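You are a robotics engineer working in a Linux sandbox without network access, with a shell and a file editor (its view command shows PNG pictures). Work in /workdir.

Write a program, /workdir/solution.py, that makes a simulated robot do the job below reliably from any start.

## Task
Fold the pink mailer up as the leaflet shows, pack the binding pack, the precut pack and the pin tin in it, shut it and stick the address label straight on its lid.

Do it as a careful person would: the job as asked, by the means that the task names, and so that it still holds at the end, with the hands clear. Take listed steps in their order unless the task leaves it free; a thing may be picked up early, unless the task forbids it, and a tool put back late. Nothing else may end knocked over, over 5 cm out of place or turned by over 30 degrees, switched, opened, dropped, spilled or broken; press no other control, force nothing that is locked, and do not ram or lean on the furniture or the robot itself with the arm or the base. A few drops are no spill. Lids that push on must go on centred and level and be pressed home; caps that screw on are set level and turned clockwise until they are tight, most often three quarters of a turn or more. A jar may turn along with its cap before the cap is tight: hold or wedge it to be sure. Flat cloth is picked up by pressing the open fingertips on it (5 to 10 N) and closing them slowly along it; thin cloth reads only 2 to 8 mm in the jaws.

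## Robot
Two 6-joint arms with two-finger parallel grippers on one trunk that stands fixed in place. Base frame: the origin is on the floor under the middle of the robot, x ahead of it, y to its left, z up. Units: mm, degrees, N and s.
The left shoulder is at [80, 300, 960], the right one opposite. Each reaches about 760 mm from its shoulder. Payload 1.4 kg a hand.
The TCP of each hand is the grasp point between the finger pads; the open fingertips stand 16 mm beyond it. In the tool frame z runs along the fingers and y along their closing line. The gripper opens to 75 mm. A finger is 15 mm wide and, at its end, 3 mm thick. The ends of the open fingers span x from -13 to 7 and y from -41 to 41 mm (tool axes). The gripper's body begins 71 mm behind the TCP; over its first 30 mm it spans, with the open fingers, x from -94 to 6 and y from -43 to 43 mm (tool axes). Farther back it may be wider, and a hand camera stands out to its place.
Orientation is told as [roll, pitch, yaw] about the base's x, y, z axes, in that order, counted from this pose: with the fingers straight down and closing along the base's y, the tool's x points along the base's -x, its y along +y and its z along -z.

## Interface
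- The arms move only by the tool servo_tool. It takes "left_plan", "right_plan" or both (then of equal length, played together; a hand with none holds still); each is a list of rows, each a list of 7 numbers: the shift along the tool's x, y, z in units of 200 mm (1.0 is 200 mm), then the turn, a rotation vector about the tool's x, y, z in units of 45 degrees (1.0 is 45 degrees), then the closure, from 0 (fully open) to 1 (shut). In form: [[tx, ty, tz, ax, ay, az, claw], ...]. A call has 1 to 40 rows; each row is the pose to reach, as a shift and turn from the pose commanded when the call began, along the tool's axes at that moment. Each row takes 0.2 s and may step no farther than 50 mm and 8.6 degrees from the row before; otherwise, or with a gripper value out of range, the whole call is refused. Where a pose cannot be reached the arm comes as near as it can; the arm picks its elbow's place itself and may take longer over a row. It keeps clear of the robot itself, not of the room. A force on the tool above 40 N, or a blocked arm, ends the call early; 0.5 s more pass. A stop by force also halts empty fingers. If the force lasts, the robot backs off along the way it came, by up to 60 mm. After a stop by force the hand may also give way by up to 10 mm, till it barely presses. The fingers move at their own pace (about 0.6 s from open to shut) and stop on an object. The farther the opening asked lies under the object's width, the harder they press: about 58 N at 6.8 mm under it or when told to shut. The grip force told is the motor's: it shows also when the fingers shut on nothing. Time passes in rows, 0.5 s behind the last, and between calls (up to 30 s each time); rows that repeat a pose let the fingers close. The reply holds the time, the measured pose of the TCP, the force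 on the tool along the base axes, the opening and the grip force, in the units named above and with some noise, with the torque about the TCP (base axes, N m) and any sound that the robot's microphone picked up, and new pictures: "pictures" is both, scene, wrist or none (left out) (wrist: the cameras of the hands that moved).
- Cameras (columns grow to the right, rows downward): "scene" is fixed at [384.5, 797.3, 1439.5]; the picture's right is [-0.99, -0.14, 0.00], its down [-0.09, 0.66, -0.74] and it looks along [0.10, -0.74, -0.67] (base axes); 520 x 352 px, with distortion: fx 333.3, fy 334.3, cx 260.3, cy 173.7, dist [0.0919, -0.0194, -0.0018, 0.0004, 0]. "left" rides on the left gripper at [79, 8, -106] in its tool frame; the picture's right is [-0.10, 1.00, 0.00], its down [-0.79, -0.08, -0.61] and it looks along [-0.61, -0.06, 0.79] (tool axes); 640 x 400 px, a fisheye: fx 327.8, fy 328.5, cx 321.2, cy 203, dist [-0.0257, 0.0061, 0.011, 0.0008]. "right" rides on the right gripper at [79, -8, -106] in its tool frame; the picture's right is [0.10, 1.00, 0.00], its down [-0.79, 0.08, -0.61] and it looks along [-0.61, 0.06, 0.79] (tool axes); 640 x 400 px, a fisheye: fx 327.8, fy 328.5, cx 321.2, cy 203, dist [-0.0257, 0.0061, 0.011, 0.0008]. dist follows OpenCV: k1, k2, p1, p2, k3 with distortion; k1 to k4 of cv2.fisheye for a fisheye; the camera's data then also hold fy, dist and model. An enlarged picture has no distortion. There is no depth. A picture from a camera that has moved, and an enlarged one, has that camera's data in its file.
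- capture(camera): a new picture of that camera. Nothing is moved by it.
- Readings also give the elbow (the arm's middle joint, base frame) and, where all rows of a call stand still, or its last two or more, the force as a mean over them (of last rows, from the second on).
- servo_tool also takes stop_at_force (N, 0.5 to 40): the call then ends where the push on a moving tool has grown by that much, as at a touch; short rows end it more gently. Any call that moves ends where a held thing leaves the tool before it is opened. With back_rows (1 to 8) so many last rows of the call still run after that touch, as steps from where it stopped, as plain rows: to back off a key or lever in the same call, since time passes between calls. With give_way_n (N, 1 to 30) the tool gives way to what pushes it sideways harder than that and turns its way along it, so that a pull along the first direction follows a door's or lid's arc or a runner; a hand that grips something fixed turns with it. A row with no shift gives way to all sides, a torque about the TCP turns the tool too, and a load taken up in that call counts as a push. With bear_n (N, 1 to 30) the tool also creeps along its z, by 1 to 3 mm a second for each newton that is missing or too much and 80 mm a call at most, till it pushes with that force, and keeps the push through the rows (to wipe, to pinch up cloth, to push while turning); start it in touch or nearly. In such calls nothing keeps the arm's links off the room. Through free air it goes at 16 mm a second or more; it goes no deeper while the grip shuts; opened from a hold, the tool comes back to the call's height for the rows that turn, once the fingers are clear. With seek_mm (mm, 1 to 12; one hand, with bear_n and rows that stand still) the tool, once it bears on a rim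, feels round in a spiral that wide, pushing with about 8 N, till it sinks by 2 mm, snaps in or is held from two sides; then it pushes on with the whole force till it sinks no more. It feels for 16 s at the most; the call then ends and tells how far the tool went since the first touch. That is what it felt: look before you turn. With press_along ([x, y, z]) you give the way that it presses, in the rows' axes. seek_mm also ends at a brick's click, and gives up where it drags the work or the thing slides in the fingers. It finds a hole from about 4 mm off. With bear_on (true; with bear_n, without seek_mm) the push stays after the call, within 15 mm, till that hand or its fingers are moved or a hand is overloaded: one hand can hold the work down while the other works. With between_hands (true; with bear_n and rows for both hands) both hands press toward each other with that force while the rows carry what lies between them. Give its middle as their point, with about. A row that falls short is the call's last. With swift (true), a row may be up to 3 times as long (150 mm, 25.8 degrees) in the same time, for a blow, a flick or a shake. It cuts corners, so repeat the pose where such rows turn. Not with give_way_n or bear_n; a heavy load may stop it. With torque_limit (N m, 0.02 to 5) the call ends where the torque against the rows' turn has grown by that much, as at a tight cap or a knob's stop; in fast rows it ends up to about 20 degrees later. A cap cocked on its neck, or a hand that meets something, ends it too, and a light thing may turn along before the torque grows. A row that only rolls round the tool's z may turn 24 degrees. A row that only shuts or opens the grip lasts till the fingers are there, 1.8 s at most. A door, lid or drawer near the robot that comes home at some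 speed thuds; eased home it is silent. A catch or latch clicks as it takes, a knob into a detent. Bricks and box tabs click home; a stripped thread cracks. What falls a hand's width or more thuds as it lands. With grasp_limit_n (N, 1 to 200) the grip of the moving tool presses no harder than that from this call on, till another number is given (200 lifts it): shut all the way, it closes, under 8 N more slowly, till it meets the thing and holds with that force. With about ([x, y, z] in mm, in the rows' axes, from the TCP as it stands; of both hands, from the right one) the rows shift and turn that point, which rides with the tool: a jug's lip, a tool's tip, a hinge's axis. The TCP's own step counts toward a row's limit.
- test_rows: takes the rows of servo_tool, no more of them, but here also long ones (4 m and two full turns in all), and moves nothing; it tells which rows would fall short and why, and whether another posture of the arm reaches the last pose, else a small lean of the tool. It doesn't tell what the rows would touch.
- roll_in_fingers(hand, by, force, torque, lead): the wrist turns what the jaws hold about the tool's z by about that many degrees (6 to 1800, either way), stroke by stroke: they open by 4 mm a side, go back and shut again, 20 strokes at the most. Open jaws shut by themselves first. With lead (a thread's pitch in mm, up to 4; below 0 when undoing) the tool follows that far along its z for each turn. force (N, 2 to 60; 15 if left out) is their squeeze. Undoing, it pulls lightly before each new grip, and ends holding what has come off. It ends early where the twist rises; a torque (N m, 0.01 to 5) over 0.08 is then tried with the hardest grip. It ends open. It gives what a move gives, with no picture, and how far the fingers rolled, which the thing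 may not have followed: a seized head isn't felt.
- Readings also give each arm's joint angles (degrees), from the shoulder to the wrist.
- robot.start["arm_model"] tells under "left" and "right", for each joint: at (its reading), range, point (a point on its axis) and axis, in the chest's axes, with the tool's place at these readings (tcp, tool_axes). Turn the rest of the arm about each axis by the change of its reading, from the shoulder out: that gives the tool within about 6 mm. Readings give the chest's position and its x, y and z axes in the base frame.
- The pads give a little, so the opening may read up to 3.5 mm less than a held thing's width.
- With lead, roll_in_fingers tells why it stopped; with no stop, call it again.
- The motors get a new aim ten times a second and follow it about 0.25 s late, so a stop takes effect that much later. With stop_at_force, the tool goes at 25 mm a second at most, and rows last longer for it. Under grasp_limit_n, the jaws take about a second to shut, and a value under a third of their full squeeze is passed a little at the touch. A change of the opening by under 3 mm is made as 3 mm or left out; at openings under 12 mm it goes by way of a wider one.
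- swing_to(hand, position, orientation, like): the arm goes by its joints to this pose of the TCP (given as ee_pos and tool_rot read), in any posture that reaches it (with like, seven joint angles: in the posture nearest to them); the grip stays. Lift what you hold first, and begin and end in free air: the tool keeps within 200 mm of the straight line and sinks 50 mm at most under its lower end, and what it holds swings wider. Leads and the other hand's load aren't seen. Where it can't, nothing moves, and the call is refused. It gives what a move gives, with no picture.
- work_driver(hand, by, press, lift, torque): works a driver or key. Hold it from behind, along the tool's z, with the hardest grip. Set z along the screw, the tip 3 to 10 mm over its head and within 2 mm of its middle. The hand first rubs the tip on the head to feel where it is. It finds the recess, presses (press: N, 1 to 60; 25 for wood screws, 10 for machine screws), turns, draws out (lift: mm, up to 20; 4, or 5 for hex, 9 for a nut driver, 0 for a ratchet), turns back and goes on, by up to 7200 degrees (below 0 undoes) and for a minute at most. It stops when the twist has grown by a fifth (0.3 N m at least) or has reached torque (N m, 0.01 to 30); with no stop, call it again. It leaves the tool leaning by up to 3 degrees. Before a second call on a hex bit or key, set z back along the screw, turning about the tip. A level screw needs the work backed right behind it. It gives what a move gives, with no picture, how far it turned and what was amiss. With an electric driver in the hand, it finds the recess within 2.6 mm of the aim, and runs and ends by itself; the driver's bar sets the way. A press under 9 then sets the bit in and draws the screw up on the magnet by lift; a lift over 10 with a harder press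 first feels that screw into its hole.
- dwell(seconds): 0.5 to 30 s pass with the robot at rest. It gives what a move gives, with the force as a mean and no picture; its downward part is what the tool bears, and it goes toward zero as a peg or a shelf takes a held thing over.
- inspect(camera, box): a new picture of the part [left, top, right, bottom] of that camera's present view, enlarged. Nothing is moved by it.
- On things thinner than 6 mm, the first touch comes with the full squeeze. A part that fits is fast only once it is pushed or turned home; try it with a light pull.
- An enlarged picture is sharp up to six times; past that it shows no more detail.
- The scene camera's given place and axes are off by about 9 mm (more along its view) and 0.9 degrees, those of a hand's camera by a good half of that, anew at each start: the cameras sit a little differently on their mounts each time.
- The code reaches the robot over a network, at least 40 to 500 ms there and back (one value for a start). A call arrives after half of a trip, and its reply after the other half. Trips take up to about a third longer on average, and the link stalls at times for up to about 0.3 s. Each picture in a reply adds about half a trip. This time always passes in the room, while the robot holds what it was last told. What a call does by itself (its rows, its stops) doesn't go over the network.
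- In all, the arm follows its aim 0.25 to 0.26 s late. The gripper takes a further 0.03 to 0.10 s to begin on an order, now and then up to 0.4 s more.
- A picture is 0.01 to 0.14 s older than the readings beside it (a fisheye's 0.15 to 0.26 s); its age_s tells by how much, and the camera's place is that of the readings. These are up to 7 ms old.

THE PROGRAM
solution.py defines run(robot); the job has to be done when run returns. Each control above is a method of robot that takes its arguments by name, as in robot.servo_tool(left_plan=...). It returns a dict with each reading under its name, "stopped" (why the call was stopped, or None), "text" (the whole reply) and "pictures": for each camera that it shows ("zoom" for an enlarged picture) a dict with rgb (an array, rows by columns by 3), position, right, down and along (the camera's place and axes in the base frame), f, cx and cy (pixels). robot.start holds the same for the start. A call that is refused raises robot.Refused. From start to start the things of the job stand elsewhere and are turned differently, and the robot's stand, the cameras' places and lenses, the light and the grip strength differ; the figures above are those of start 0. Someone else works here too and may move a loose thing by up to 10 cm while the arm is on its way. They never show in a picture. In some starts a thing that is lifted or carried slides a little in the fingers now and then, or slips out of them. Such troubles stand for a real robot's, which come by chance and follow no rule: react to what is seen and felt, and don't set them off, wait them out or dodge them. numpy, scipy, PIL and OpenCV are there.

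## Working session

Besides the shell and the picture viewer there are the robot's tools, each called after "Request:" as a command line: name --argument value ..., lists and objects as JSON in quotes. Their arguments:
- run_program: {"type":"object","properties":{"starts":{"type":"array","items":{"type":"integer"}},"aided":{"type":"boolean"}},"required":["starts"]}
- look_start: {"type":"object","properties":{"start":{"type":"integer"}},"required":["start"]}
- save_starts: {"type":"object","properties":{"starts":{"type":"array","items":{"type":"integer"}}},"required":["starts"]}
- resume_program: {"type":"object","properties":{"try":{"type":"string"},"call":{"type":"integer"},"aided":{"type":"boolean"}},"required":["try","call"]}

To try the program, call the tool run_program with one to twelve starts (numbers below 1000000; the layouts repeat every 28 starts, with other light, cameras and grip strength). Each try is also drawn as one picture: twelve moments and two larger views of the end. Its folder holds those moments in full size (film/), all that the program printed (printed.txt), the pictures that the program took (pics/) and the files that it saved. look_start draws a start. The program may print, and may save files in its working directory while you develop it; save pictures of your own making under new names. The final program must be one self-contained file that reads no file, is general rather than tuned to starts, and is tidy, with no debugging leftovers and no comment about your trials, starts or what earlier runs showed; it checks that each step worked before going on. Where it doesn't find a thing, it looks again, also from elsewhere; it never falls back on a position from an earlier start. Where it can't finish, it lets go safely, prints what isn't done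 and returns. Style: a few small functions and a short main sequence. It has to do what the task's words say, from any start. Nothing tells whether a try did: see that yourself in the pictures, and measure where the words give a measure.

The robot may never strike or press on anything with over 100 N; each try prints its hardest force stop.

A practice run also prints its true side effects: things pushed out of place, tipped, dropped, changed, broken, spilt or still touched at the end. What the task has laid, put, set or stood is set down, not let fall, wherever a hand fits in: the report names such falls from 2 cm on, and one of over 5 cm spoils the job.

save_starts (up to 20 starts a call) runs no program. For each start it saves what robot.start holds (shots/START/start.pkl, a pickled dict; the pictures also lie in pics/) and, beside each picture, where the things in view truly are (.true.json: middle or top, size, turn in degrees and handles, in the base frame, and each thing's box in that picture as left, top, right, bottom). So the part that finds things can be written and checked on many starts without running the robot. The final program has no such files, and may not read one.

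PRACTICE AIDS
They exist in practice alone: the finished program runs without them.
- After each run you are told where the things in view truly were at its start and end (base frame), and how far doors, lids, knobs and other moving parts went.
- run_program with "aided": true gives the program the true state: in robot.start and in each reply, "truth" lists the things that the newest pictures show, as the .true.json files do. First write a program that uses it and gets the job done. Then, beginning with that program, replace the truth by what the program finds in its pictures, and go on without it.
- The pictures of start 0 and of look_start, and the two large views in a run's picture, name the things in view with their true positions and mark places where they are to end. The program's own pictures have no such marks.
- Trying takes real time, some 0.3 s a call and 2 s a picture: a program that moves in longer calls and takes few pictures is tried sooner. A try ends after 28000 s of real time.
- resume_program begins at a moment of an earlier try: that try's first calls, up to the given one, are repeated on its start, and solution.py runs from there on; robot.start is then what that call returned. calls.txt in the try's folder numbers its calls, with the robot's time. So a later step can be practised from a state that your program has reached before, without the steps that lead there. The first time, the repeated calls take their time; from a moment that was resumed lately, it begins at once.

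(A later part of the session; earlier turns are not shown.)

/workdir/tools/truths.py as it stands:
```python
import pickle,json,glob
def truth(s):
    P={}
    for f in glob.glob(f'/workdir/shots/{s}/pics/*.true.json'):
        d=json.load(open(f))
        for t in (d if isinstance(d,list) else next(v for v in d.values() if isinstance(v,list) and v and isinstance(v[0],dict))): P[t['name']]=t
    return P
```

```bash
cd /workdir && cat final/f_see.py final/g_calibrate.py
```

```text
# ---------------------------------------------------------------- seeing the mailer

PINK = 0.12
VIEW_SPREAD = np.repeat([1.2, 0.3], 3)
LYING_SPREAD = (10, 10, 0.7, 1, 1, 5)


def search(views, images, points, weights, places, yaws):
    """The pose on the table at which the images' values at the points, weighted, add up highest, and that sum."""
    best = (-np.inf, None)
    for yaw in yaws:
        poses = lying(*places.T, yaw)
        scores = sum(v.sample(image, v.project(apply(poses, points))) for v, image in zip(views, images)) @ weights
        best = max(best, (scores.max(), poses[scores.argmax()]), key=lambda found: found[0])
    return best[::-1]


def search_near(views, images, points, weights, M, span, turn, count=7):
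    steps = np.linspace(-1, 1, count)
    return search(views, images, points, weights, M[:2, 3] + span * grid(steps, steps), yaw_of(M) + turn * steps)[0]


def search_mailer(views, angles, M, span, turn):
    """Roughly where the mailer is, if it is within a span and a turn of M."""
    images = [(np.float32(v.pink > PINK) - 0.6) * v.open for v in views]
    points = surface(angles)[::7]
    weights = np.ones(len(points))
    places = M[:2, 3] + grid(*[np.linspace(-span, span, 7 + span // 15)] * 2)
    M = search(views, images, points, weights, places, yaw_of(M) + np.linspace(-turn, turn, 3 + turn // 4))[0]
    return search_near(views, images, points, weights, M, 20, 8, 9)


def first_hits(frames, eye, rays):
    """The nearest panel that each ray meets (-1: none), and how far away."""
    back = inv(frames)
    origin, way = apply(back, eye)[:, None], unit(rays) @ np.swapaxes(back[:, :3, :3], 1, 2)
    far = (1 - origin[..., 2]) / (way[..., 2] + 1e-12)
    far[(far < 0) | (panel_at(origin + far[..., None] * way) != np.arange(len(frames))[:, None])] = np.inf
    return np.where(np.isfinite(far.min(0)), far.argmin(0), -1), far.min(0)


class Edges:
    """The mailer's edges that a view should show, and where it does show them, within a reach in mm."""

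    def __init__(self, view, frames, panels, reach):
        self.eye = view.T[:3, 3]
        self.predict(view, frames, np.flatnonzero(np.isin(RIM_PANEL, panels)), reach < 7)
        self.found, self.planes = np.zeros(0, bool), np.zeros((0, 3))
        if len(self.index):
            self.match(view, reach)

    def predict(self, view, frames, index, with_inner):
        panel = RIM_PANEL[index]
        points, normal = placed(frames, panel, RIM[index]), frames[panel, :3, 2]
        out = placed(frames, panel, (RIM + RIM_OUT)[index]) - points
        rays = points - self.eye
        across = np.cross(unit(rays), np.cross(normal, out))
        facing = (unit(across) * out).sum(1)
        length, across = norm(across), unit(across) * np.sign(facing)[:, None]
        beyond, far = first_hits(frames, self.eye, rays + 2.5 * across)
        marked = (abs((frames[beyond, :3, 2] * normal).sum(1)) < 0.9) | (abs(far - norm(rays)) > 15)
        shown = (first_hits(frames, self.eye, rays - 1.5 * out)[0] == panel) & (abs(facing) > 0.1)
        shown &= (beyond < 0) | (marked & with_inner)
        shown &= (view.sample(view.open, view.project(points)[None])[0] > 0.9) & (unit(rays) @ view.T[:3, 2] > 0.3)
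        self.index, self.points, self.across, self.outer = index[shown], points[shown], across[shown], beyond[shown] < 0
        self.pixel = norm(rays[shown]) / view.focus[0]
        self.weight = length[shown] * np.where(self.outer, 1, 0.4)

    def match(self, view, reach):
        n = int(reach / np.median(self.pixel)) + 1
        offsets = np.arange(-n - 3, n + 4) * self.pixel[:, None]
        pixels = view.project(self.points[:, None] + offsets[..., None] * self.across[:, None])
        colour, pink, seen = (view.sample(image, pixels) for image in (view.colour, view.pink, view.open))
        contrast = norm(colour[:, 2:] - colour[:, :-2]) / (colour[:, 1:-1].mean(2) + 20)
        before, here, after = contrast[:, 1:-3], contrast[:, 2:-2], contrast[:, 3:-1]
        fits = (pink[:, :-6] > PINK) & ((pink[:, 6:] < PINK) == self.outer[:, None]) & (seen[:, :-6] * seen[:, 6:] > 0.9)
        fits &= (here > 0.07) & (here >= before) & (here > after)
        best = np.arange(len(fits)), (fits * np.minimum(here, 0.3) * (1 - 0.6 * abs(np.linspace(-1, 1, 2 * n + 1)))).argmax(1)
        shift = 0.5 * (after - before)[best] / np.maximum((2 * here - before - after)[best], 1e-6)
        self.found = fits[best]
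        self.offset = offsets[:, 3:-3][best] + np.clip(shift, -0.5, 0.5) * self.pixel
        rays = self.points - self.eye
        self.planes = self.across - unit(rays) * (self.offset / norm(rays))[:, None]

    def misses(self, frames):
        """How far the found edges lie from those of these frames."""
        index = self.index[self.found]
        return ((placed(frames, RIM_PANEL[index], RIM[index]) - self.eye) * self.planes[self.found]).sum(1)

    def score(self):
        return self.weight @ (self.found - 0.4)


class Estimate:
    """The mailer's pose and angles that fit the views best, given a guess and how far off it may be."""

    def __init__(self, views, M, angles, spread, doubts, reach=12):
        self.views, self.guess, self.names = views, (M, angles), list(doubts)
        self.spread = np.r_[spread, list(doubts.values()), np.tile(VIEW_SPREAD, len(views) * (len(views) > 1))]
        self.x = np.zeros(len(self.spread))
        unsure = [name for name in NAMES if doubts.get(name, 0) > 6]
        for near in (reach, reach / 1.5, reach / 2.5):
            self.refine(panels_without(unsure), near)
        for k, name in enumerate(unsure):
            self.scan(name, panels_without(unsure[k + 1:]))
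        for near in (5, 3.5, 2.5, 2):
            self.refine(panels_without([]), near)
        self.M, self.angles = self.state(self.x)
        self.doubts = dict(zip(self.names, np.sqrt(np.diag(self.covariance))[6:]))
        found = np.concatenate([e.found[e.outer] for e in self.edges])
        self.seen, self.agreement = found.sum(), found.sum() / (len(found) + 1e-9)

    def state(self, x):
        M, angles = self.guess
        return M @ nudge(x[:6]), angles | {name: angles[name] + d for name, d in zip(self.names, x[6:])}

    def frames(self, x):
        """The panels' poses for each view; each of several views may be a little off."""
        M, angles = self.state(x)
        shifts = x[6 + len(self.names):].reshape(-1, 6)
        return M @ (nudge(shifts) if len(shifts) else EYE[None])[:, None] @ folded(angles)

    def scan(self, name, panels):
        """Tries one crease at all likely angles."""
        k = 6 + self.names.index(name)
        moved = np.setdiff1d(panels, panels_without([name]))
        step = 220 / np.ptp(RIM[np.isin(RIM_PANEL, moved)] @ (*PANELS[name][2], 0)).clip(40)
        best = (-np.inf, self.x)
        for turn in np.arange(-2.5 * self.spread[k], 2.5 * self.spread[k], step):
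            x = np.where(np.arange(len(self.x)) == k, turn, self.x)
            score = sum(Edges(v, frames, moved, 2.5).score() for v, frames in zip(self.views, self.frames(x)))
            best = max(best, (score - (turn / self.spread[k]) ** 2, x), key=lambda tried: tried[0])
        self.x = best[1]

    def refine(self, panels, reach):
        self.edges = [Edges(v, frames, panels, reach) for v, frames in zip(self.views, self.frames(self.x))]
        noise = np.concatenate([np.hypot(e.pixel, 0.8)[e.found] for e in self.edges])
        weight = np.concatenate([e.weight[e.found] for e in self.edges]) / noise ** 2
        tries = map(self.frames, self.x + 0.01 * np.eye(len(self.x) + 1, len(self.x), -1))
        misses = np.array([np.concatenate(list(map(Edges.misses, self.edges, frames))) for frames in tries])
        J, step = (misses[1:] - misses[0]) / 0.01, 0 * self.x
        for _ in range(6):
            trust = weight / (1 + ((misses[0] + step @ J) / np.maximum(reach / 4, 0.7 * noise)) ** 2)
            self.covariance = inv(J * trust @ J.T + np.diag(self.spread ** -2))
            step = -self.covariance @ (J * trust @ misses[0] + self.x / self.spread ** 2)
        self.x = self.x + step


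def panels_without(names):
    """The panels that hang on none of these creases."""
    kept = [None]
    for name, panel in PANELS.items():
        if name not in names and panel[0] in kept:
            kept.append(name)
    return [NAMES.index(name) for name in kept[1:]]


def look(rig, doubts=None, hands=()):
    """Brings what is known of the lying mailer up to date; doubts tell how far off its angles may be."""
    box = rig.box
    doubts = {name: 1.5 for name, angle in box.angles.items() if abs(angle) > 5} | (doubts or {})
    views = [scene_view(rig, box.points())] + [hand_view(hand) for hand in hands]
    seen = Estimate(views, box.M, box.angles, LYING_SPREAD, doubts)
    if seen.agreement < 0.7 or seen.seen < 40:
        views += [scene_view(rig)] + [hand_view(hand) for hand in rig.hands if hand not in hands]
        guesses = box.M, search_mailer(views, box.angles, box.M, 120, 36)
        seen = max((Estimate(views, M, box.angles, LYING_SPREAD, doubts) for M in guesses), key=lambda e: e.seen)
    if seen.agreement < 0.45 or seen.seen < 30:
        raise Failed('the mailer does not look as it should')
    box.M, box.angles = lying(*seen.M[:2, 3], yaw_of(seen.M)), seen.angles
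    return seen


# ---------------------------------------------------------------- calibrating on the flat blank

FLAW_SPREAD = np.repeat([3, 3, 0.7, 1], [6, 3, 3, 6])
SPREADS = np.r_[FLAW_SPREAD, FLAW_SPREAD, 12, 12, 25, 1, 1, 1, 5, 1, 1]
SIGHTING_NOISE = np.diag(np.repeat([0.6, 0.15], 3) ** 2)
FLAT = Mailer(EYE).angles


def blank_in(view, M, span, turn):
    return Estimate([view], search_mailer([view], FLAT, M, span, turn), FLAT, np.repeat([25, 5], 3), {}, 20)


def sight_blank(rig, view, hand):
    """Notes how the blank lies before a camera."""
    seen = blank_in(view, rig.box.M, 45, 8)
    if seen.seen > 60 and seen.agreement > 0.7:
        weights = np.linalg.cholesky(inv(seen.covariance + SIGHTING_NOISE)).T
        q = hand.motor_joints(hand.joints()) if hand else np.zeros(6)
        rig.sightings.append((hand.side if hand else 0, q, inv(view.T) @ seen.M, weights))
        fit_flaws(rig)


def fit_flaws(rig):
    """Finds the flaws of arms, cameras and trunk, and the blank's place, that explain the sightings."""
    sides, q, seen, weights = map(np.array, zip(*rig.sightings))

    def adopt(x):
        rig.left.flaws, rig.right.flaws, rig.scene_flaws, rig.trunk_flaws, place = np.split(x, (18, 36, 42, 45))
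        rig.left.trunk = rig.right.trunk = pose(960 * UP) @ nudge(np.r_[0, 0, rig.trunk_flaws, 0]) @ pose(-960 * UP)
        rig.box.M = lying(*place)

    def misfit(x):
        adopt(x)
        cameras = np.tile(rig.scene.T @ nudge(rig.scene_flaws), (len(q), 1, 1))
        for hand in rig.hands:
            own = q[sides == hand.side]
            cameras[sides == hand.side] = hand.forward(own + slack(own, hand.flaws)) @ hand.camera @ nudge(hand.flaws[6:12])
        return np.r_[(weights @ change(seen, inv(cameras) @ rig.box.M)[..., None]).ravel(), x[:45] / SPREADS]

    start = np.r_[rig.left.flaws, rig.right.flaws, rig.scene_flaws, rig.trunk_flaws, rig.box.M[:2, 3], yaw_of(rig.box.M)]
    adopt(least_squares(misfit, start, loss='soft_l1', f_scale=2, max_nfev=8).x)


def viewpoints(hand, count):
    """Tool poses, as unlike as may be, from which the hand's camera sees the blank well."""
    def some(low, high):
        return chance.uniform(low, high, 3000)

    chance = np.random.default_rng(0)
    R = lean(hand.side * some(-130, 40), some(0, 55), some(-110, 110))
    targets = apply(hand.rig.box.M, np.c_[some(-60, 60), some(0, 110), some(0, 0)])
    T = at(targets - (R @ hand.camera[:3, 2]) * some(240, 380)[:, None], R, hand.camera[:3, 3])
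    q, margin = hand.solve(T)
    shapes = hand.shapes(q)
    balls = shapes[:, 0]
    good = (margin > 10) & ((balls[..., 2] - RADII).min(1) > TABLE + 105) & (balls[..., 0].max(1) < 590)
    good &= (stand_gap(shapes) > 40) & (arm_gap(shapes, hand.other.shapes(hand.other.joints())) > 60)
    good &= ((R @ hand.camera[:3, 2])[:, 2] < -0.6) & (abs(balls[:, :12, 1]).max(1) < 400)
    T, q = T[good], q[good] * (1.5, 2, 1.5, 1, 1, 0.7)
    chosen = [norm(q - q.mean(0)).argmin()]
    while len(chosen) < min(count, len(q)):
        chosen.append(norm(q[:, None] - q[chosen]).min(1).argmax())
    tour = chosen[:1]
    while len(tour) < len(chosen):
        tour.append(min(set(chosen) - set(tour), key=lambda k: norm(q[k] - q[tour[-1]])))
    return T[tour]


def overviews(rig):
    """Views of the whole table, one after another: from the scene camera, then from the hands held high."""
    yield scene_view(rig)
    for hand in rig.hands:
        for x, y, towards in ((330, 300, 0), (330, 330, -80), (350, 90, 40)):
            hand.travel(at((x, y * hand.side, 955), lean(towards * hand.side, 0)), 75)
            yield hand_view(hand)
        hand.rest()


def find_blank(rig):
    """Looks for the flat blank all over the table."""
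    for view in overviews(rig):
        seen = max((blank_in(view, lying(440, 40, yaw), 280, 20) for yaw in range(0, 360, 45)),
                   key=lambda e: e.seen * e.agreement ** 2)
        if seen.seen > 120 and seen.agreement > 0.75:
            heart = apply(seen.M, HEART)
            heart += (heart - view.T[:3, 3]) * (heart[2] - TABLE) / (view.T[2, 3] - heart[2])
            rig.box = Mailer(lying(*heart[:2], yaw_of(seen.M)) @ pose(-HEART))
            return
    raise Failed('the flat mailer was not found')


def calibrate(rig, count=12):
    """Looks at the flat blank from many postures, to learn where the hands and cameras truly are."""
    for _ in range(3):
        for hand in rig.hands:
            hand.rest()
        find_blank(rig)
        rig.sightings = []
        for hand in rig.hands:
            hand.rest()
        sight_blank(rig, scene_view(rig, rig.box.points()), None)
        for hand in rig.hands:
            for T in viewpoints(hand, count):
                hand.travel(T, 75)
                sight_blank(rig, hand_view(hand), hand)
            hand.rest()
        again = Estimate([scene_view(rig, rig.box.points())], rig.box.M, FLAT, (1, 1, 0.5, 0.1, 0.1, 0.3), {}, 5)
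        if again.agreement > 0.6 and len(rig.sightings) > 1.5 * count:
            return
    raise Failed('the hands could not be calibrated on the blank')
```

```bash
cd /workdir && cat final/h_bench.py final/i_poses.py final/j_plan.py final/dev.py; cat tools/b.sh exp/f2.py /tmp/p1.py
```

```text
# ---------------------------------------------------------------- seeing the table and the packs

CELL = 4


def level(xs, ys, z=TABLE):
    """A grid of points at one height, with a row for each x."""
    return grid(xs, ys, [z]).reshape(len(xs), len(ys), 3)


def front_edge(views, xs, ys, slopes):
    """The line x = a + b y along which the light table gives way to the dark floor."""
    drop, points = 0, level(xs, ys)
    for view in views:
        on, off = (view.plan(view.light, points + d * X) for d in (1.5, -1.5))
        bare = view.plan(view.open * (view.pink < PINK), points + 6 * X) * (view.plan(view.open, points - 6 * X) < 0.1)
        drop = drop + bare * (off > 0) * np.maximum(on - off, 0) / view.bright
    rows = np.clip(np.arange(len(xs))[:, None] + np.rint(slopes[:, None, None] * ys).astype(int), 0, len(xs) - 1)
    scores = cv2.GaussianBlur(drop[rows, np.arange(len(ys))].sum(2), (5, 1), 1)
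    slope, x = np.unravel_index(scores.argmax(), scores.shape)
    return vec(xs[x], slopes[slope])


def plain(view, points):
    """Whether the view shows bare table or flat card at the points."""
    colour = cv2.blur(view.plan(view.colour, points), (2, 2))
    contrast = cv2.morphologyEx(colour, cv2.MORPH_GRADIENT, np.ones((3, 3))).max(2) / (colour.mean(2) + 20)
    good = (contrast < 0.09) & (view.plan(view.open, points) > 0.9) & (view.plan(view.blue, points) > -0.45)
    return cv2.erode(np.uint8(good), np.ones((3, 3))) > 0


class Bench:
    """The table: its front edge, its left end and the outline of what stands on it."""

    def __init__(self, views, loose):
        self.edge = front_edge(views, np.arange(150, 420), np.arange(-400, 400, 5), np.linspace(-0.05, 0.05, 21))
        self.frame = lying(self.edge[0], 0, -np.degrees(self.edge[1]))
        self.end = self.find_end(views)
        cells = apply(self.frame, level(np.arange(24, 560, CELL), np.arange(-600, 680, CELL), 0))
        taken = ~np.any([plain(view, cells) for view in views], 0) & (abs(self.inside(cells)[1]) > 24)
        taken &= cKDTree(loose[:, :2]).query(cells[..., :2])[0] > 22
        self.feet = cells[cv2.erode(np.uint8(taken), np.ones((3, 3))) > 0]
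        self.tree = cKDTree(self.feet[:, :2])

    def find_end(self, views):
        """The dark seam between the table and the bench beside it."""
        ys = np.arange(180, 620, 2)
        points, seam = apply(self.frame, level(np.arange(20, 380, 10), ys, 0)), 0
        for view in views:
            light = [view.plan(view.light, points + d * Y) for d in (0, 12, -12)]
            seam = seam + np.clip((np.minimum(*light[1:]) - light[0]) / view.bright, 0, 0.4).sum(0)
        return ys[seam.argmax()]

    def inside(self, points):
        """How far the points lie from the table's front edge and from its left end."""
        local = apply(inv(self.frame), points)
        return local[..., 0], self.end - local[..., 1]

    def room(self, points):
        return self.tree.query(points[..., :2], distance_upper_bound=100)[0].clip(0, 100)

    def points(self):
        return np.vstack([self.feet[k::7] + height * UP for k, height in enumerate((15, 35, 55, 75))])


class Pack:
    """One of the things to pack: its size, its hue (the red and blue in it) and, once seen, its pose."""

    def __init__(self, name, size, hue, coloured_sides, side, slot, across, rake):
        self.name, self.size, self.hue, self.T = name, vec(*size), hue, None
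        self.side, self.slot, self.across, self.rake = side, slot, across, rake
        self.corners = grid((-0.47, 0.47), (-0.46, 0.46), (0.9, 0.3) if coloured_sides else (1,)) * size

    def shows(self, view):
        return np.float32(self.hue(view.red, view.blue)) * view.clear

    def points(self):
        return apply(self.T, grid(*[np.linspace(-0.5, 0.5, 5)] * 2, (0.8,)) * self.size)

    def spot(self, views, centre, span):
        """Roughly where the pack is, within a span of the centre; None if the views do not show it."""
        points = level(*(np.arange(c - s, c + s, CELL) for c, s in zip(centre, span)), TABLE + 14)
        share = sum(cv2.blur(view.plan(self.shows(view), points), (17, 17)) for view in views)
        return points.reshape(-1, 3)[share.argmax()] if share.max() > 0.12 else None

    def measure(self, views, spot):
        """Fits the pack's outline to that of its colour near a spot; returns how well it fits, in mm."""
        ways = rot(UP, np.arange(0, 360, 15))[:, 0]
        points = level(*(np.arange(c - 70, c + 70) for c in spot[:2]), TABLE + self.size[2])
        eyes, extents = [], []
        for view in views:
            mask = cv2.morphologyEx(view.plan(self.shows(view), points), cv2.MORPH_OPEN, np.ones((3, 3))) > 0.5
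            if mask.sum() > 300:
                eyes.append(view.T[:3, 3])
                extents.append((points[mask] @ ways.T).max(0))
        if not eyes:
            return np.inf
        eyes = np.array(eyes)[:, None]

        def misfit(x):
            corners = apply(lying(*x), self.corners)
            seen = eyes + (corners - eyes) * (points[0, 0, 2] - eyes[..., 2:]) / (corners - eyes)[..., 2:]
            return ((seen @ ways.T).max(1) - extents).ravel()

        fit = min((least_squares(misfit, (*spot[:2], yaw), loss='soft_l1', f_scale=1.5) for yaw in range(0, 180, 30)),
                  key=lambda result: result.cost)
        self.T = lying(*fit.x)
        return np.percentile(abs(fit.fun).reshape(len(eyes), -1), 80, 1).min()


def new_packs():
    """The packs, each with its hand, its slot (u, v, the hand's heading), the headings to take it at and the rake."""
    return [Pack('binding pack', (80, 40, 16), lambda red, blue: (blue > 0.2) & (red < 0.03), True,
                 -1, (8, 4, 90), (0, 180), 20),
            Pack('pin tin', (60, 36, 16), lambda red, blue: (blue < -0.45) & (red > 0.05) & (red < -blue), True,
                 1, (52.5, 2, 0), (90, 270), 26),
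            Pack('precut pack', (52, 52, 17), lambda red, blue: (red < -0.17) & (blue < 0.12), False,
                 1, (-46.5, 2, 0), (0, 90, 180, 270), 10)]


def find_pack(rig, pack, views):
    """Looks for a pack all over the table, in these views."""
    spot = pack.spot(views, (490, 60), (290, 570))
    if spot is None or pack.measure(views, spot) > 7:
        raise Failed(f'the {pack.name} was not found')


def survey(rig):
    views = list(overviews(rig))
    for pack in rig.packs:
        find_pack(rig, pack, views)
    rig.bench = Bench(views, np.vstack([thing.points() for thing in (rig.box, *rig.packs)]))


# ---------------------------------------------------------------- the hands' poses, in the mailer's frame

def aimed(side, towards, tilt, roll, rake=0):
    """An orientation of the left hand (side 1), or its mirror image."""
    return lean(90 - side * (90 - towards), tilt, side * roll, rake)


def grip_on(panel, angles, point, towards, flip):
    """The jaws about a panel, with their tips at a point of it and heading along it."""
    return panel_frame(panel, angles) @ at(vec(*point, 1), axes(vec(cos(towards), sin(towards), 0), flip * UP))


def side_name(side):
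    return 'left ' if side > 0 else 'right '


CORNER = vec(-209, -42, 1)
TIPPER = at(CORNER, lean(225, 22, 90, 10))
FLOOR_PRESS = at(vec(-50, 35, 3), aimed(1, 0, 42, 0))
FRONT_GRIP = grip_on('front', {'front': 88}, (62, -90), 115, -1)
FRONT = Crease('front', 55, {})


def under_front(depth):
    return at(FRONT.point(61 - depth, 5), lean(90, 50, 90, 28))


def front_stop(angle):
    radius, tilt = (np.interp(angle, (10, 45, 90, 140), keys) for keys in ((47, 42, 42, 46), (50, 48, 32, 22)))
    return at(FRONT.arc(angle, radius, 4), lean(90, tilt, 90, 25)), 0, [FRONT.way(angle + 90), FRONT.way(angle)]


def wall_grip(side, height=25):
    return at(Crease(side_name(side) + 'outer', -12, {}).point(-2.4, height), aimed(side, 0, 0, 90, 25))


def tipped(side, roll, pitch, pivot=150):
    """The mailer with one side and its back raised."""
    return about(side * pivot * X, side * Y, roll) @ about(-58.5 * Y, X, pitch)


def lid_grip(back, lid):
    return grip_on('lid', {'back': back, 'lid': lid}, (-55, 212), -13, -1)


BACK_FOLD = [(45, 0), (55, -10), (65, -22), (75, -35), (90, -50), (105, -60), (120, -68), (135, -74), (150, -80)]


def ear_stop(side, wall, angles, angle, radius=40, behind=5):
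    crease = Crease(f'{side_name(side)}{wall} ear', -90.5 if wall == 'front' else 74.5, angles)
    attitude = (-12, 45, 15) if wall == 'front' else vec(-8, 50, 80) + vec(45, -5, 25) * max(angle, 0) / 150
    return at(crease.arc(angle, radius, behind), aimed(side, *attitude)), 0, [crease.way(angle + 90)]


# The side wall's way up and over: the angles of its outer and inner part, where the finger meets the inner part,
# the hand's tilt and rake, its gap, and how far the pad lies from the finger's outside.
ROLL_KEYS = np.array([(14, 3, 42, 50, 0, 0, 3), (26, 10, 41, 50, 3, 0, 3), (45, 20, 38, 50, 5, 0, 3),
                      (90, 45, 33, 40, 20, 10, 3), (90, 90, 40, 15, 25, 58, 1.5), (90, 130, 47, 5, 25, 54, 0),
                      (90, 165, 53, 2, 25, 26, 0)])


def roll_stop(side, outer, inner, radius, tilt, rake, gap, lead):
    crease = Crease(side_name(side) + 'outer', -12, {})
    along, across = crease.way(outer + inner), crease.way(outer + inner + 90)
    p = crease.arc(outer, 62) + 4.7 * crease.way(outer + inner / 2) + radius * along - 1.5 * across
    return at(p, aimed(side, 0, tilt, 90, rake), finger(-side * (gap / 2 + lead))), gap, [across, along]


def beside_wall(side, out, height):
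    return at(Crease(side_name(side) + 'outer', -12, {}).point(out, height), aimed(side, 0, 50, 90))


# ---------------------------------------------------------------- choosing where to work

def ease(hand, T, gap, things):
    """How well a hand can take up these poses: 1 is with room to spare, below 0 is not at all."""
    q, margin = hand.solve(T)
    _, room, stand = hand.room(q, gap, things)
    return np.min([margin / 10, room / 15, stand / 20], 0)


class Stage:
    """A piece of work: the mailer's usual place for it, its shapes, and the poses that both hands take up together."""

    def __init__(self, usual, shapes, pairs, rule=None):
        self.usual, self.rule = vec(*usual), rule or supported
        self.outline = np.vstack([placed(folded(angles), RIM_PANEL[::4], RIM[::4]) for angles in shapes])
        self.pairs = pairs

    def ease(self, rig, M):
        things = cKDTree(rig.bench.points())
        scores = [self.rule(rig.bench, M), (rig.bench.room(apply(M, self.outline)).min(-1) - 8) / 20]
        for pair in self.pairs:
            poses = [(hand, M @ T) for hand, T in zip(rig.hands, pair) if T is not None]
            scores += [ease(hand, T, 30, things) for hand, T in poses]
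            if len(poses) == 2:
                scores.append(arm_gap(*(hand.shapes(hand.solve(T)[0]) for hand, T in poses)) / 20)
        return np.min(scores, 0)

    def place(self, rig):
        best = self.usual
        for steps, counts in (((30, 45, 8), (4, 3, 2)), ((8, 18, 4), (3, 2, 1))):
            tries = best + steps * grid(*(range(-n, n + 1) for n in counts))
            scores = np.minimum(self.ease(rig, lying(*tries.T)), 1) - norm((tries - self.usual) / (900, 1500, 150))
            best = tries[scores.argmax()]
        return lying(*best)

    def space(self, rig, M):
        """Points of the mailer and the hands that come low over the table."""
        points = [apply(M, self.outline), apply(M, surface(FLAT)[abs(SURFACE[:, 1]) < 60])]
        for hand, T in ((h, T) for pair in self.pairs for h, T in zip(rig.hands, pair) if T is not None):
            points.append(hand.balls(hand.solve(M @ T)[0]) - np.outer(RADII, UP))
        points = np.vstack(points)
        return points[points[:, 2] < TABLE + 35]


def supported(bench, M):
    """The mailer's floor lies on the table."""
    front, left = bench.inside(apply(M, grid((-70, 70), (-58, 58), [0])))
    return np.minimum(front, left).min(-1) / 10


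def overhanging(bench, M):
    """The left wall's corner hangs over the table's edge, far enough to tip the blank by."""
    return 1.2 - abs(bench.inside(apply(M, CORNER))[0] + 28) / 10


def side_stage(side, usual, holder, shape):
    stops = [ear_stop(side, wall, shape, angle)[0] for wall in ('front', 'back') for angle in (0, 150)]
    stops += [backed(stops[0], 50), backed(stops[2], 50), beside_wall(side, 150, 12), wall_grip(side, 12)]
    stops += [roll_stop(side, *key)[0] for key in ROLL_KEYS[2:6]]
    return Stage(usual, [shape], [(T, holder)[::side] for T in stops])


def stages():
    walls = {'front': 88, 'back': 88, 'lid': -40}
    left_wall = {'left ' + name: 90 for name in ('front ear', 'back ear', 'outer', 'top', 'inner')}
    raised = tipped(1, 16, 5)
    return {
        'front': Stage((430, 0, -45), [FLAT], [(TIPPER, under_front(-25)), (lifted(TIPPER, -15), under_front(15)),
                                               (FLOOR_PRESS, front_stop(45)[0]), (FLOOR_PRESS, front_stop(140)[0]),
                                               (FLOOR_PRESS, FRONT_GRIP)], overhanging),
        'back': Stage((405, 10, -62), [{'front': 88}],
                      [(backed(raised @ lid_grip(0, 0), way), raised @ FRONT_GRIP) for way in (0, 90)]
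                      + [(lid_grip(*key), FRONT_GRIP) for key in [*BACK_FOLD[::2], (166, -86)]]),
        'left': side_stage(1, (450, 50, -72), FRONT_GRIP, walls),
        'right': side_stage(-1, (450, -20, -104), wall_grip(1), walls | left_wall)}


STAGES = stages()


def plan(rig):
    rig.places = {name: stage.place(rig) for name, stage in STAGES.items()}

# ======== development harness (not part of the final program) ========
import pickle, glob, time, traceback, os, json
np.set_printoptions(precision=1, suppress=True, linewidth=220)
LOGF = None
def say(*a):
    global LOGF
    LOGF = LOGF or open('out.txt', 'w')
    print(*a, file=LOGF, flush=True)

TNAMES = {'front wall': 'front', 'back wall': 'back', 'tuck flap': 'tuck', 'lid': 'lid'}
for s_ in ('left', 'right'):
    TNAMES.update({s_ + ' outer wall': s_ + ' outer', s_ + ' wall top': s_ + ' top', s_ + ' inner wall': s_ + ' inner', s_ + ' front ear': s_ + ' front ear', s_ + ' back ear': s_ + ' back ear', s_ + ' lid wing': s_ + ' wing'})

class Dev:
    n = 0; truth = {}; fresh = {}; log = []; rig = None; looks = []

_call = Rig.call
def dev_call(self, tool, **kw):
    Dev.n += 1; Dev.rig = self
    r = _call(self, tool, **kw)
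    for t in r.get('truth') or []:
        k = t['name'].replace('pink mailer ', ''); Dev.truth[k] = t; Dev.fresh[k] = Dev.n
    odd = {k: r[k] for k in r if r[k] is not None and (k in ('heard', 'stopped') or 'out of reach' in k or 'leant' in k)}
    if odd: say(f'   [{Dev.n}] ***', str(odd)[:200])
    Dev.log.append((Dev.n, tool, {k: v for k, v in kw.items() if 'plan' not in k}, {k: v for k, v in r.items() if k not in ('pictures', 'text')}, {h.name: (h.aim.copy(), h.gap) for h in self.hands}))
    return r
Rig.call = dev_call

_photograph = photograph
def photograph(rig, camera, reply):
    v = _photograph(rig, camera, reply)
    v.note = dict(n=Dev.n, camera=camera, T=v.T.copy(), tint=rig.tints[camera], hands=[(h.joints(), h.opening()) for h in rig.hands])
    return v

def true_box():
    m = Dev.truth.get('pink mailer')
    if not m: return None, {}
    return lying(*m['centre'][:2], m['yaw']), {TNAMES[k]: t['now'] for k, t in Dev.truth.items() if k in TNAMES}

def off(M, T): return vec(*(M[:2, 3] - T[:2, 3]), wrapped(yaw_of(M) - yaw_of(T)))

class Pickler(pickle.Pickler):
    def persistent_id(self, o):
        if o is Dev.rig.robot: return 'robot'
        if isinstance(o, type) and globals().get(o.__name__) is o and o.__name__ != 'Rotation': return o.__name__
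class Unpickler(pickle.Unpickler):
    def persistent_load(self, k): return self.robot if k == 'robot' else globals()[k]

def checkpoint(rig, k):
    rig.reply = {a: b for a, b in rig.reply.items() if a != 'pictures'}
    with open(f'state{Dev.n}.pkl', 'wb') as f: Pickler(f).dump((rig, k, Dev.n, Dev.truth, Dev.fresh))

def run(robot):
    t0 = time.process_time(); first = 0
    if RESUME:
        u = Unpickler(open(glob.glob(f'/workdir/runs/{RESUME[0]:03d}_start{RESUME[1]}')[0] + f'/state{RESUME[2]}.pkl', 'rb')); u.robot = robot
        rig, first, Dev.n, Dev.truth, Dev.fresh = u.load()
    else:
        rig = Rig(robot)
    Dev.rig = rig
    for t in robot.start.get('truth') or []: Dev.truth[t['name'].replace('pink mailer ', '')] = t
    try:
        for k, (name, step) in enumerate(STEPS):
            if k < first: continue
            step(rig)
            say(f'== {k} {name} done: call {Dev.n} t={rig.reply["time_s"]:.0f} cpu={time.process_time() - t0:.0f}')
            checkpoint(rig, k + 1)
            if name == UNTIL: break
    except Exception as e:
        say(f'== FAILED in {name} at call {Dev.n}:', repr(e), [f'{f.name}:{f.lineno}' for f in traceback.extract_tb(e.__traceback__)][1:])
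    finally:
        pickle.dump((Dev.log, Dev.looks), open('log.pkl', 'wb'))

RESUME = UNTIL = None
#!/bin/bash
# dev build: final parts + harness + overrides
cd /workdir; cat final/[a-z]_*.py final/dev.py "$@" > solution.py; python3 -m pyflakes solution.py 2>/dev/null | head; python3 -c "import solution"
STEPS = [('cal', calibrate), ('survey', survey), ('plan', plan)]
exec(open('/workdir/tools/off.py').read())
rigs={}
for s in (1,4,5,10,14,20,22,25):
    n=states(59,s)[0]; rig=state(59,s,n)[0]; rig.packs=new_packs()
    views=[v for c,cam,v,r in shots(59,s,rig,n+1)]
    for p in rig.packs: find_pack(rig,p,views)
    rig.bench=Bench(views,np.vstack([t.points() for t in (rig.box,*rig.packs)]))
    S.Dev.rig=rig
    with open(f'/tmp/rig{s}.pkl','wb') as f: rig.robot='x'; Pickler(f).dump(rig)
    t=time.time(); plan(rig)
    print(s,rig.bench.edge.round(),rig.bench.end,[(k,np.int32([*M[:2,3],yaw_of(M)]).tolist(),round(float(STAGES[k].ease(rig,M)),1)) for k,M in rig.places.items()],round(time.time()-t,1))
```

```bash
cd /workdir && cat exp/steps.py; cat tools/off.py
```

```text
EDGE = 300
OTHER = {'left': 'right', 'right': 'left'}
SPOTS = [(s * u, v) for s in (1, -1) for u, v in ((124, 0), (115, 86), (115, -86), (110, 185), (50, -90), (50, 180), (60, 0))]

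def aim(h, az, tilt, roll, rake=0):
    return lean(box.yaw + 90 - SIDE[h] * (90 - az), tilt, SIDE[h] * roll) @ rot((0, 1, 0), -rake)

def spot(h, u, v, w):
    return box.W(-SIDE[h] * u, v, w)

def between(M0, M1, t, centre=(0, 0, 0)):
    turn = rotvec(M1[:3, :3] @ M0[:3, :3].T)[2]
    c0, c1 = apply(M0, centre), apply(M1, centre)
    return pose(c0 + (c1 - c0) * t, rot(UP, turn * t) @ M0[:3, :3]) @ pose(-np.array(centre, float))

def slide_step(g, M1):
    n = int(max(np.linalg.norm(apply(M1, p) - box.W(*p)) for p in ((-130, 0, 0), (130, 0, 0))) / 30) + 2
    Ms = [between(box.M, M1, t, (0, 55, 0)) for t in np.linspace(0, 1, n)]
    R = {h: lean(-25 * SIDE[h], -3, 0) for h in SIDE}
    kw = dict(bear_n=1.5, press_along=[float(v) for v in R['left'].T @ -UP])
    tracks = [[apply(M, (*s, 0)) for M in Ms] for s in SPOTS]
    good = {h: [t for t in tracks if min(p[0] for p in t) > EDGE + 35 and min(ik(h, at(p, R[h]))[1] for p in (t[0], t[-1])) > 8] for h in SIDE}
    a, b = max(((a, b) for a in good['left'] for b in good['right']), key=lambda ab: min(p[1] - q[1] for p, q in zip(*ab)))
    track = {'left': a, 'right': b}
    p = {h: track[h][0].copy() for h in SIDE}
    for h in SIDE: g.ttravel(h, at(p[h] + 60 * UP, R[h]), claw=1)
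    way(g, {h: [(at(p[h] + 15 * UP, R[h]), 0), (at(p[h], R[h]), 0)] for h in SIDE}, step=15)
    way(g, {h: [(at(p[h], R[h]), 0)] for h in SIDE}, hold=5, **kw)
    offset = {h: g.tip(h) - p[h] for h in SIDE}
    for k in range(1, n + 8):
        lag = {h: (track[h][min(k, n - 1)] + offset[h] - g.tip(h)) * (1, 1, 0) for h in SIDE}
        if k >= n and max(np.linalg.norm(e) for e in lag.values()) < 4: break
        p = {h: p[h] + lag[h] * min(0.8, 35 / np.linalg.norm(lag[h])) for h in SIDE}
        way(g, {h: [(at(p[h], R[h]), 0)] for h in SIDE}, step=4, hold=1, **kw)
    say('   calls', k, n, lag)
    way(g, {h: [(at(track[h][-1] + 5 * UP, R[h]), 0), (at(track[h][-1] + 70 * UP, R[h]), 0)] for h in SIDE}, step=15)
    for h in SIDE: g.swing(h, lifted(g.cmd[h], 10))
    box.M = M1

def slide_to(g, goal, tol=15):
    for _ in range(6):
        c = vec(0, 55, 0)
        miss = max(np.linalg.norm(apply(goal, p) - box.W(*p)) for p in ((-100, -100, 0), (100, 100, 0)))
        if miss < tol: return
        slide_step(g, between(box.M, goal, min(1.08, 200 / miss), c)); observe(g, f'slid {miss:.0f}')

def front_wall(g, u=45, tilt0=12):
    H = at(spot('left', 50, 42, 3), aim('left', 0, 42, 0))
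    press(g, 'left', H, 24); observe(g, 'held')
    h = 'right'; C = Crease(box.M, 'front', u); L = 61.3; depth = 75 * np.sin(np.radians(tilt0)) - 4
    def W(p, tilt, gap, F=(0, 0, 0)):
        R = lean(C.az, tilt, 90) @ rot((0, 1, 0), -15); e = low_point(R, gap)
        return load(h, at(p, R, e), vec(*F), e), gap
    g.ttravel(h, W(C.p(L + 6, 70), tilt0, 75)[0], claw=0)
    go(g, h, W(C.p(L + 6, -depth), tilt0, 75), step=12, hold=1)
    def arc(a):
        tilt, gap = np.interp(a, (0, 50), (tilt0, 22)), np.interp(a, (20, 90), (75, 30))
        e = C.arc(a, L) + depth * lean(C.az, tilt)[:, 2] if a < 68 else C.arc(a, L - depth)
        return W(e, tilt, gap, -np.interp(a, (0, 40, 70, 100), (6, 5, 3, 1.5)) * C.dir(a) + np.interp(a, (0, 140), (1.2, 2.2)) * C.dir(a + 90))
    go(g, h, W(C.p(L, -depth), tilt0, 75, -6 * C.x), step=6, hold=1)
    go(g, h, *[arc(a) for a in range(0, 40, 2)]); observe(g, '40'); g.look('', [330, 110, 570, 260], h)
    go(g, h, *[arc(a) for a in range(40, 145, 4)], hold=1); observe(g, 'peak', front=138)
    g.call('dwell', seconds=30)
    go(g, h, *[W(C.arc(a, L - 12), 18, 30) for a in range(140, 69, -10)]); observe(g, 'free', front=85)
    T = hold_pose(box.F('front', front=88), (62, -90), (-np.sin(np.radians(25)), np.cos(np.radians(25))), -1)
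    go(g, h, (T, 30), step=15, hold=1); go(g, h, (T, 0), hold=4); g.rep(h, 'grip'); audit('grip', h, [(T, 0, {})])
    unpress(g, 'left', H, 100); observe(g, 'gripped', front=88)
    box.G = inv(box.M) @ T

def carry(g, h, M1, **kw):
    go(g, h, *[lifted(between(box.M, M1, t) @ box.G, 3 * (t < 1)) for t in np.linspace(0.1, 1, 10)], hold=2, **kw)
    box.M = M1

def bearing(h, force=8):
    return load(h, box.M @ box.G, (0, 0, -force))

def tipped(h, roll, pitch, pivot=150):
    """The mailer's pose with the side of this hand and the back raised."""
    s = SIDE[h]
    return box.M @ about(vec(s * pivot, 0, 0), (0, s, 0), roll) @ about(vec(0, -58.5, 0), (1, 0, 0), pitch)

LID_GRIP = hold_pose(np.eye(4), (-55, 212), (np.cos(np.radians(13)), -np.sin(np.radians(13))), -1)
def lid_hand(M, back, lid): return M @ panel_poses({'back': back, 'lid': lid})['lid'] @ LID_GRIP

def take_lid(g):
    h, o = 'left', 'right'
    M0 = box.M; up = tipped(h, 16, 5); T = lid_hand(up, 0, 0)
    g.ttravel(h, lifted(backed(T, 90), 60), claw=0.3)
    go(g, o, up @ box.G, step=10, hold=2); observe(g, 'tipped'); box.M = M0
    go(g, h, backed(T, 90), T, step=20, hold=1)
    go(g, h, (T, 0), hold=4); g.rep(h, 'lid grip')

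def back_wall(g, peak=166):
    h, o = 'left', 'right'; M0 = box.M
    ts = np.linspace(0.1, 1, 10)
    Ms = [tipped(h, 16 * (1 - t * t), 5 * (1 - t)) for t in ts]
    way(g, {h: [(lid_hand(M, 35 * t, 5 * t), 0) for M, t in zip(Ms, ts)], o: [(M @ box.G, 0) for M in Ms]})
    go(g, o, bearing(o, 12), step=10); observe(g, 'raised', back=50); box.M = M0
    D = [box.D(0, 1, 0), UP]; f = None
    for keys in ([(45, 0), (55, -10)], [(65, -22), (75, -35)], [(90, -50), (105, -60), (120, -68), (135, -74)], [(150, -80), (peak - 6, -84), (peak, -86)]):
        f = steer(g, h, [(lid_hand(M0, b, l), 0, D) for b, l in keys], f, tol=6); observe(g, str(keys[-1])); box.M = M0
    g.call('dwell', seconds=30)
    steer(g, h, [(lid_hand(M0, b, l), 0, D) for b, l in [(150, -72), (130, -56), (110, -40), (97, -25)]], tol=6); observe(g, 'back'); box.M = M0
    T = lid_hand(M0, 92, -30)
    go(g, h, T, (T, 50), hold=2); go(g, h, backed(T, 100)); observe(g, 'free', back=88, lid=-33); need('back', 80, 100)

def ear(g, h, wall, peak=150, r=40, dwell=0):
    name = f'{h} {wall} ear'
    C = Crease(box.M, name, {'front': -58.5 - 32, 'back': 58.5 + 16}[wall], box.angles)
    def R(a):
        if wall == 'back': return aim(h, *(vec(-8, 50, 80) + vec(45, -5, 25) * max(a, 0) / 150))
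        return aim(h, -12, 45, 15)
    def T(a, behind=5): return at(C.arc(a, r, behind), R(a))
    a0 = box.angles.get(name, 0)
    start = at(C.arc(a0, r + 8, 22) if a0 < 30 else C.arc(a0, r, 14), R(a0)); entry = [backed(start, 60), start]
    angles = np.linspace(a0, peak, int((peak - a0) / 17) + 2)
    leave = [T(peak - 30), T(100), T(65), backed(T(65), 70)]
    audit(name, h, [(backed(entry[1], d), 0, {}) for d in (0, 30, 60, 90)]); audit(name, h, [(T(a), 0, {name: a}) for a in angles])
    g.ttravel(h, lifted(entry[0], 40), claw=1)
    go(g, h, *entry, step=20); M0 = box.M
    steer(g, h, [(T(a), 0, [C.dir(a + 90)]) for a in (*angles, peak)], limit=4); observe(g, name); box.M = M0
    for _ in range(dwell): g.call('dwell', seconds=30)
    go(g, h, *leave, lifted(leave[-1], 40)); observe(g, 'free', **{name: 85}); box.M = M0; need(name, 65, 100)

def chain_pose(h, C, outer, top, r, tilt, rake, gap, lead):
    p = C.arc(outer, 62) + 4.7 * C.dir(outer + top / 2) + r * C.dir(outer + top) - 1.5 * C.dir(outer + top + 90)
    R = aim(h, 0, tilt, 90, rake); e = vec(1, -SIDE[h] * (gap / 2 + lead), 18)
    return at(p, R, e), gap, [C.dir(outer + top + 90), C.dir(outer + top)]

def under_chain(g, h):
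    o = OTHER[h]; M0 = box.M
    C = Crease(M0, h + ' outer', -12)
    under = at(C.p(107, 6), aim(h, 0, 50, 90))
    outside = at(C.p(150, 12), aim(h, 0, 50, 90))
    g.ttravel(h, lifted(outside, 80), claw=1)
    go(g, h, outside, step=20)
    go(g, o, tipped(h, 8, 2, 150 if h == 'left' else 93) @ box.G, step=10, hold=2); observe(g, 'tipped'); box.M = M0
    go(g, h, under, step=15)
    way(g, {h: [chain_pose(h, C, 14, 3, 42, 50, 0, 0, 3)[:2], chain_pose(h, C, 26, 10, 41, 50, 3, 0, 3)[:2]], o: [(M0 @ box.G, 0), (bearing(o), 0)]}, step=10); observe(g, 'lifted'); box.M = M0

def roll_chain(g, h):
    M0 = box.M; C = Crease(M0, h + ' outer', -12)
    keys = np.array([(45, 20, 38, 50, 5, 0, 3), (90, 45, 33, 40, 20, 10, 3), (90, 90, 40, 15, 25, 58, 1.5), (90, 130, 47, 5, 25, 54, 0), (90, 165, 53, 2, 25, 26, 0)], float)
    f = None; least = []
    for a, b in zip(keys, keys[1:]):
        ks = [a + (b - a) * t for t in (0.25, 0.5, 0.75, 1)]
        path = [chain_pose(h, C, *k) for k in ks]
        least += [(*p[:2], {h + ' outer': k[0], h + ' top': k[1] / 2, h + ' inner': k[1] / 2}) for p, k in zip(path, ks)]
        f = steer(g, h, path, f, limit=4, step=12); observe(g, str(b[:2])); box.M = M0
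    audit('side wall', h, least)
    T = lambda z: at(C.p(-2.4, z), aim(h, 0, 0, 90, 25))
    go(g, h, (T(18), 0), hold=6, grasp_limit_n=5); g.rep(h, 'pinch')
    for F in (8, 12, 15):
        r = go(g, h, (load(h, T(12), (0, 0, -F)), 0), step=4, hold=3)
        if 'click' in r.get('heard', ''): break
    observe(g, 'pinched', **{h + ' outer': 90, h + ' top': 90, h + ' inner': 90}); need(h + ' top', 83, 97)
    go(g, h, (T(10), 0), (T(10), 20), (T(25), 20), hold=1)
    return T(25)

def side_grip(h): return inv(box.M) @ at(Crease(box.M, h + ' outer', -12).p(-2.4, 25), aim(h, 0, 0, 90, 25))

def side_wall(g, h):
    under_chain(g, h)
    return roll_chain(g, h)
# offline helpers: rebuild rigs / views from a run folder
import sys; sys.path.insert(0,'/workdir')
import solution as S
from solution import *
from PIL import Image
exec(open('/workdir/tools/truths.py').read())
np.set_printoptions(precision=2,suppress=True,linewidth=200)
def rdir(run,start): return f'/workdir/runs/{run:03d}_start{start}'
def pic(d,n):
    log=pickle.load(open(d+'/log.pkl','rb'))[0]; ns=[e[0] for e in log if e[1] in('capture','inspect')]
    fs=sorted(glob.glob(f'{d}/pics/*.png'),key=lambda f:int(os.path.basename(f).split('_')[0]))
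    f=fs[ns.index(n)-len(ns)]
    p=json.load(open(f[:-4]+'.json')); p['rgb']=np.array(Image.open(f).convert('RGB'))
    return p
def fresh_rig(start):
    class R: pass
    R.start=pickle.load(open(f'/workdir/shots/{start}/start.pkl','rb'))
    return Rig(R)
def state(run,start,n):
    u=Unpickler(open(f'{rdir(run,start)}/state{n}.pkl','rb')); u.robot=None
    return u.load()
def shots(run,start,rig,lo=0,hi=1e9):
    d=rdir(run,start); log=pickle.load(open(d+'/log.pkl','rb'))[0]
    for n,tool,kw,r,aims in log:
        if 'left_ee_pos' in r: rig.reply=r
        if tool in('capture','inspect') and lo<=n<=hi:
            yield n,kw['camera'],S._photograph(rig,kw['camera'],{'pictures':{'p':pic(d,n)}}),r
def overlay(v,edges=None,scale=1):
    im=v.rgb.copy(); im[v.open<.5]=im[v.open<.5]*.6+(0,0,70)
    im=cv2.resize(im,None,fx=scale,fy=scale)
    if edges is not None and len(edges.index):
        for p,f,o in zip(v.project(edges.points),edges.found,edges.outer):
            cv2.circle(im,np.int32((p+.5)*scale).tolist(),1,((0,255,0) if o else (0,255,255)) if f else ((255,0,0) if o else (255,160,0)),-1)
    return im[::-1,::-1].copy() if v.fisheye else im
def sheet(ims,cols,scale=1,name='a'):
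    ims=[cv2.resize(i,None,fx=scale,fy=scale,interpolation=cv2.INTER_AREA) for i in ims]
    h=max(i.shape[0] for i in ims);w=max(i.shape[1] for i in ims)
    M=np.zeros((h*((len(ims)+cols-1)//cols),w*min(cols,len(ims)),3),np.uint8)
    for k,i in enumerate(ims): M[k//cols*h:k//cols*h+i.shape[0],k%cols*w:k%cols*w+i.shape[1]]=i
    Image.fromarray(M).save(f'/workdir/view/{name}.png')
def tagged(im,t):
    cv2.putText(im,str(t),(3,16),0,.55,(255,255,0),2); return im
def states(run,s): return sorted(int(f.split('state')[1][:-4]) for f in glob.glob(rdir(run,s)+'/state*.pkl'))
```

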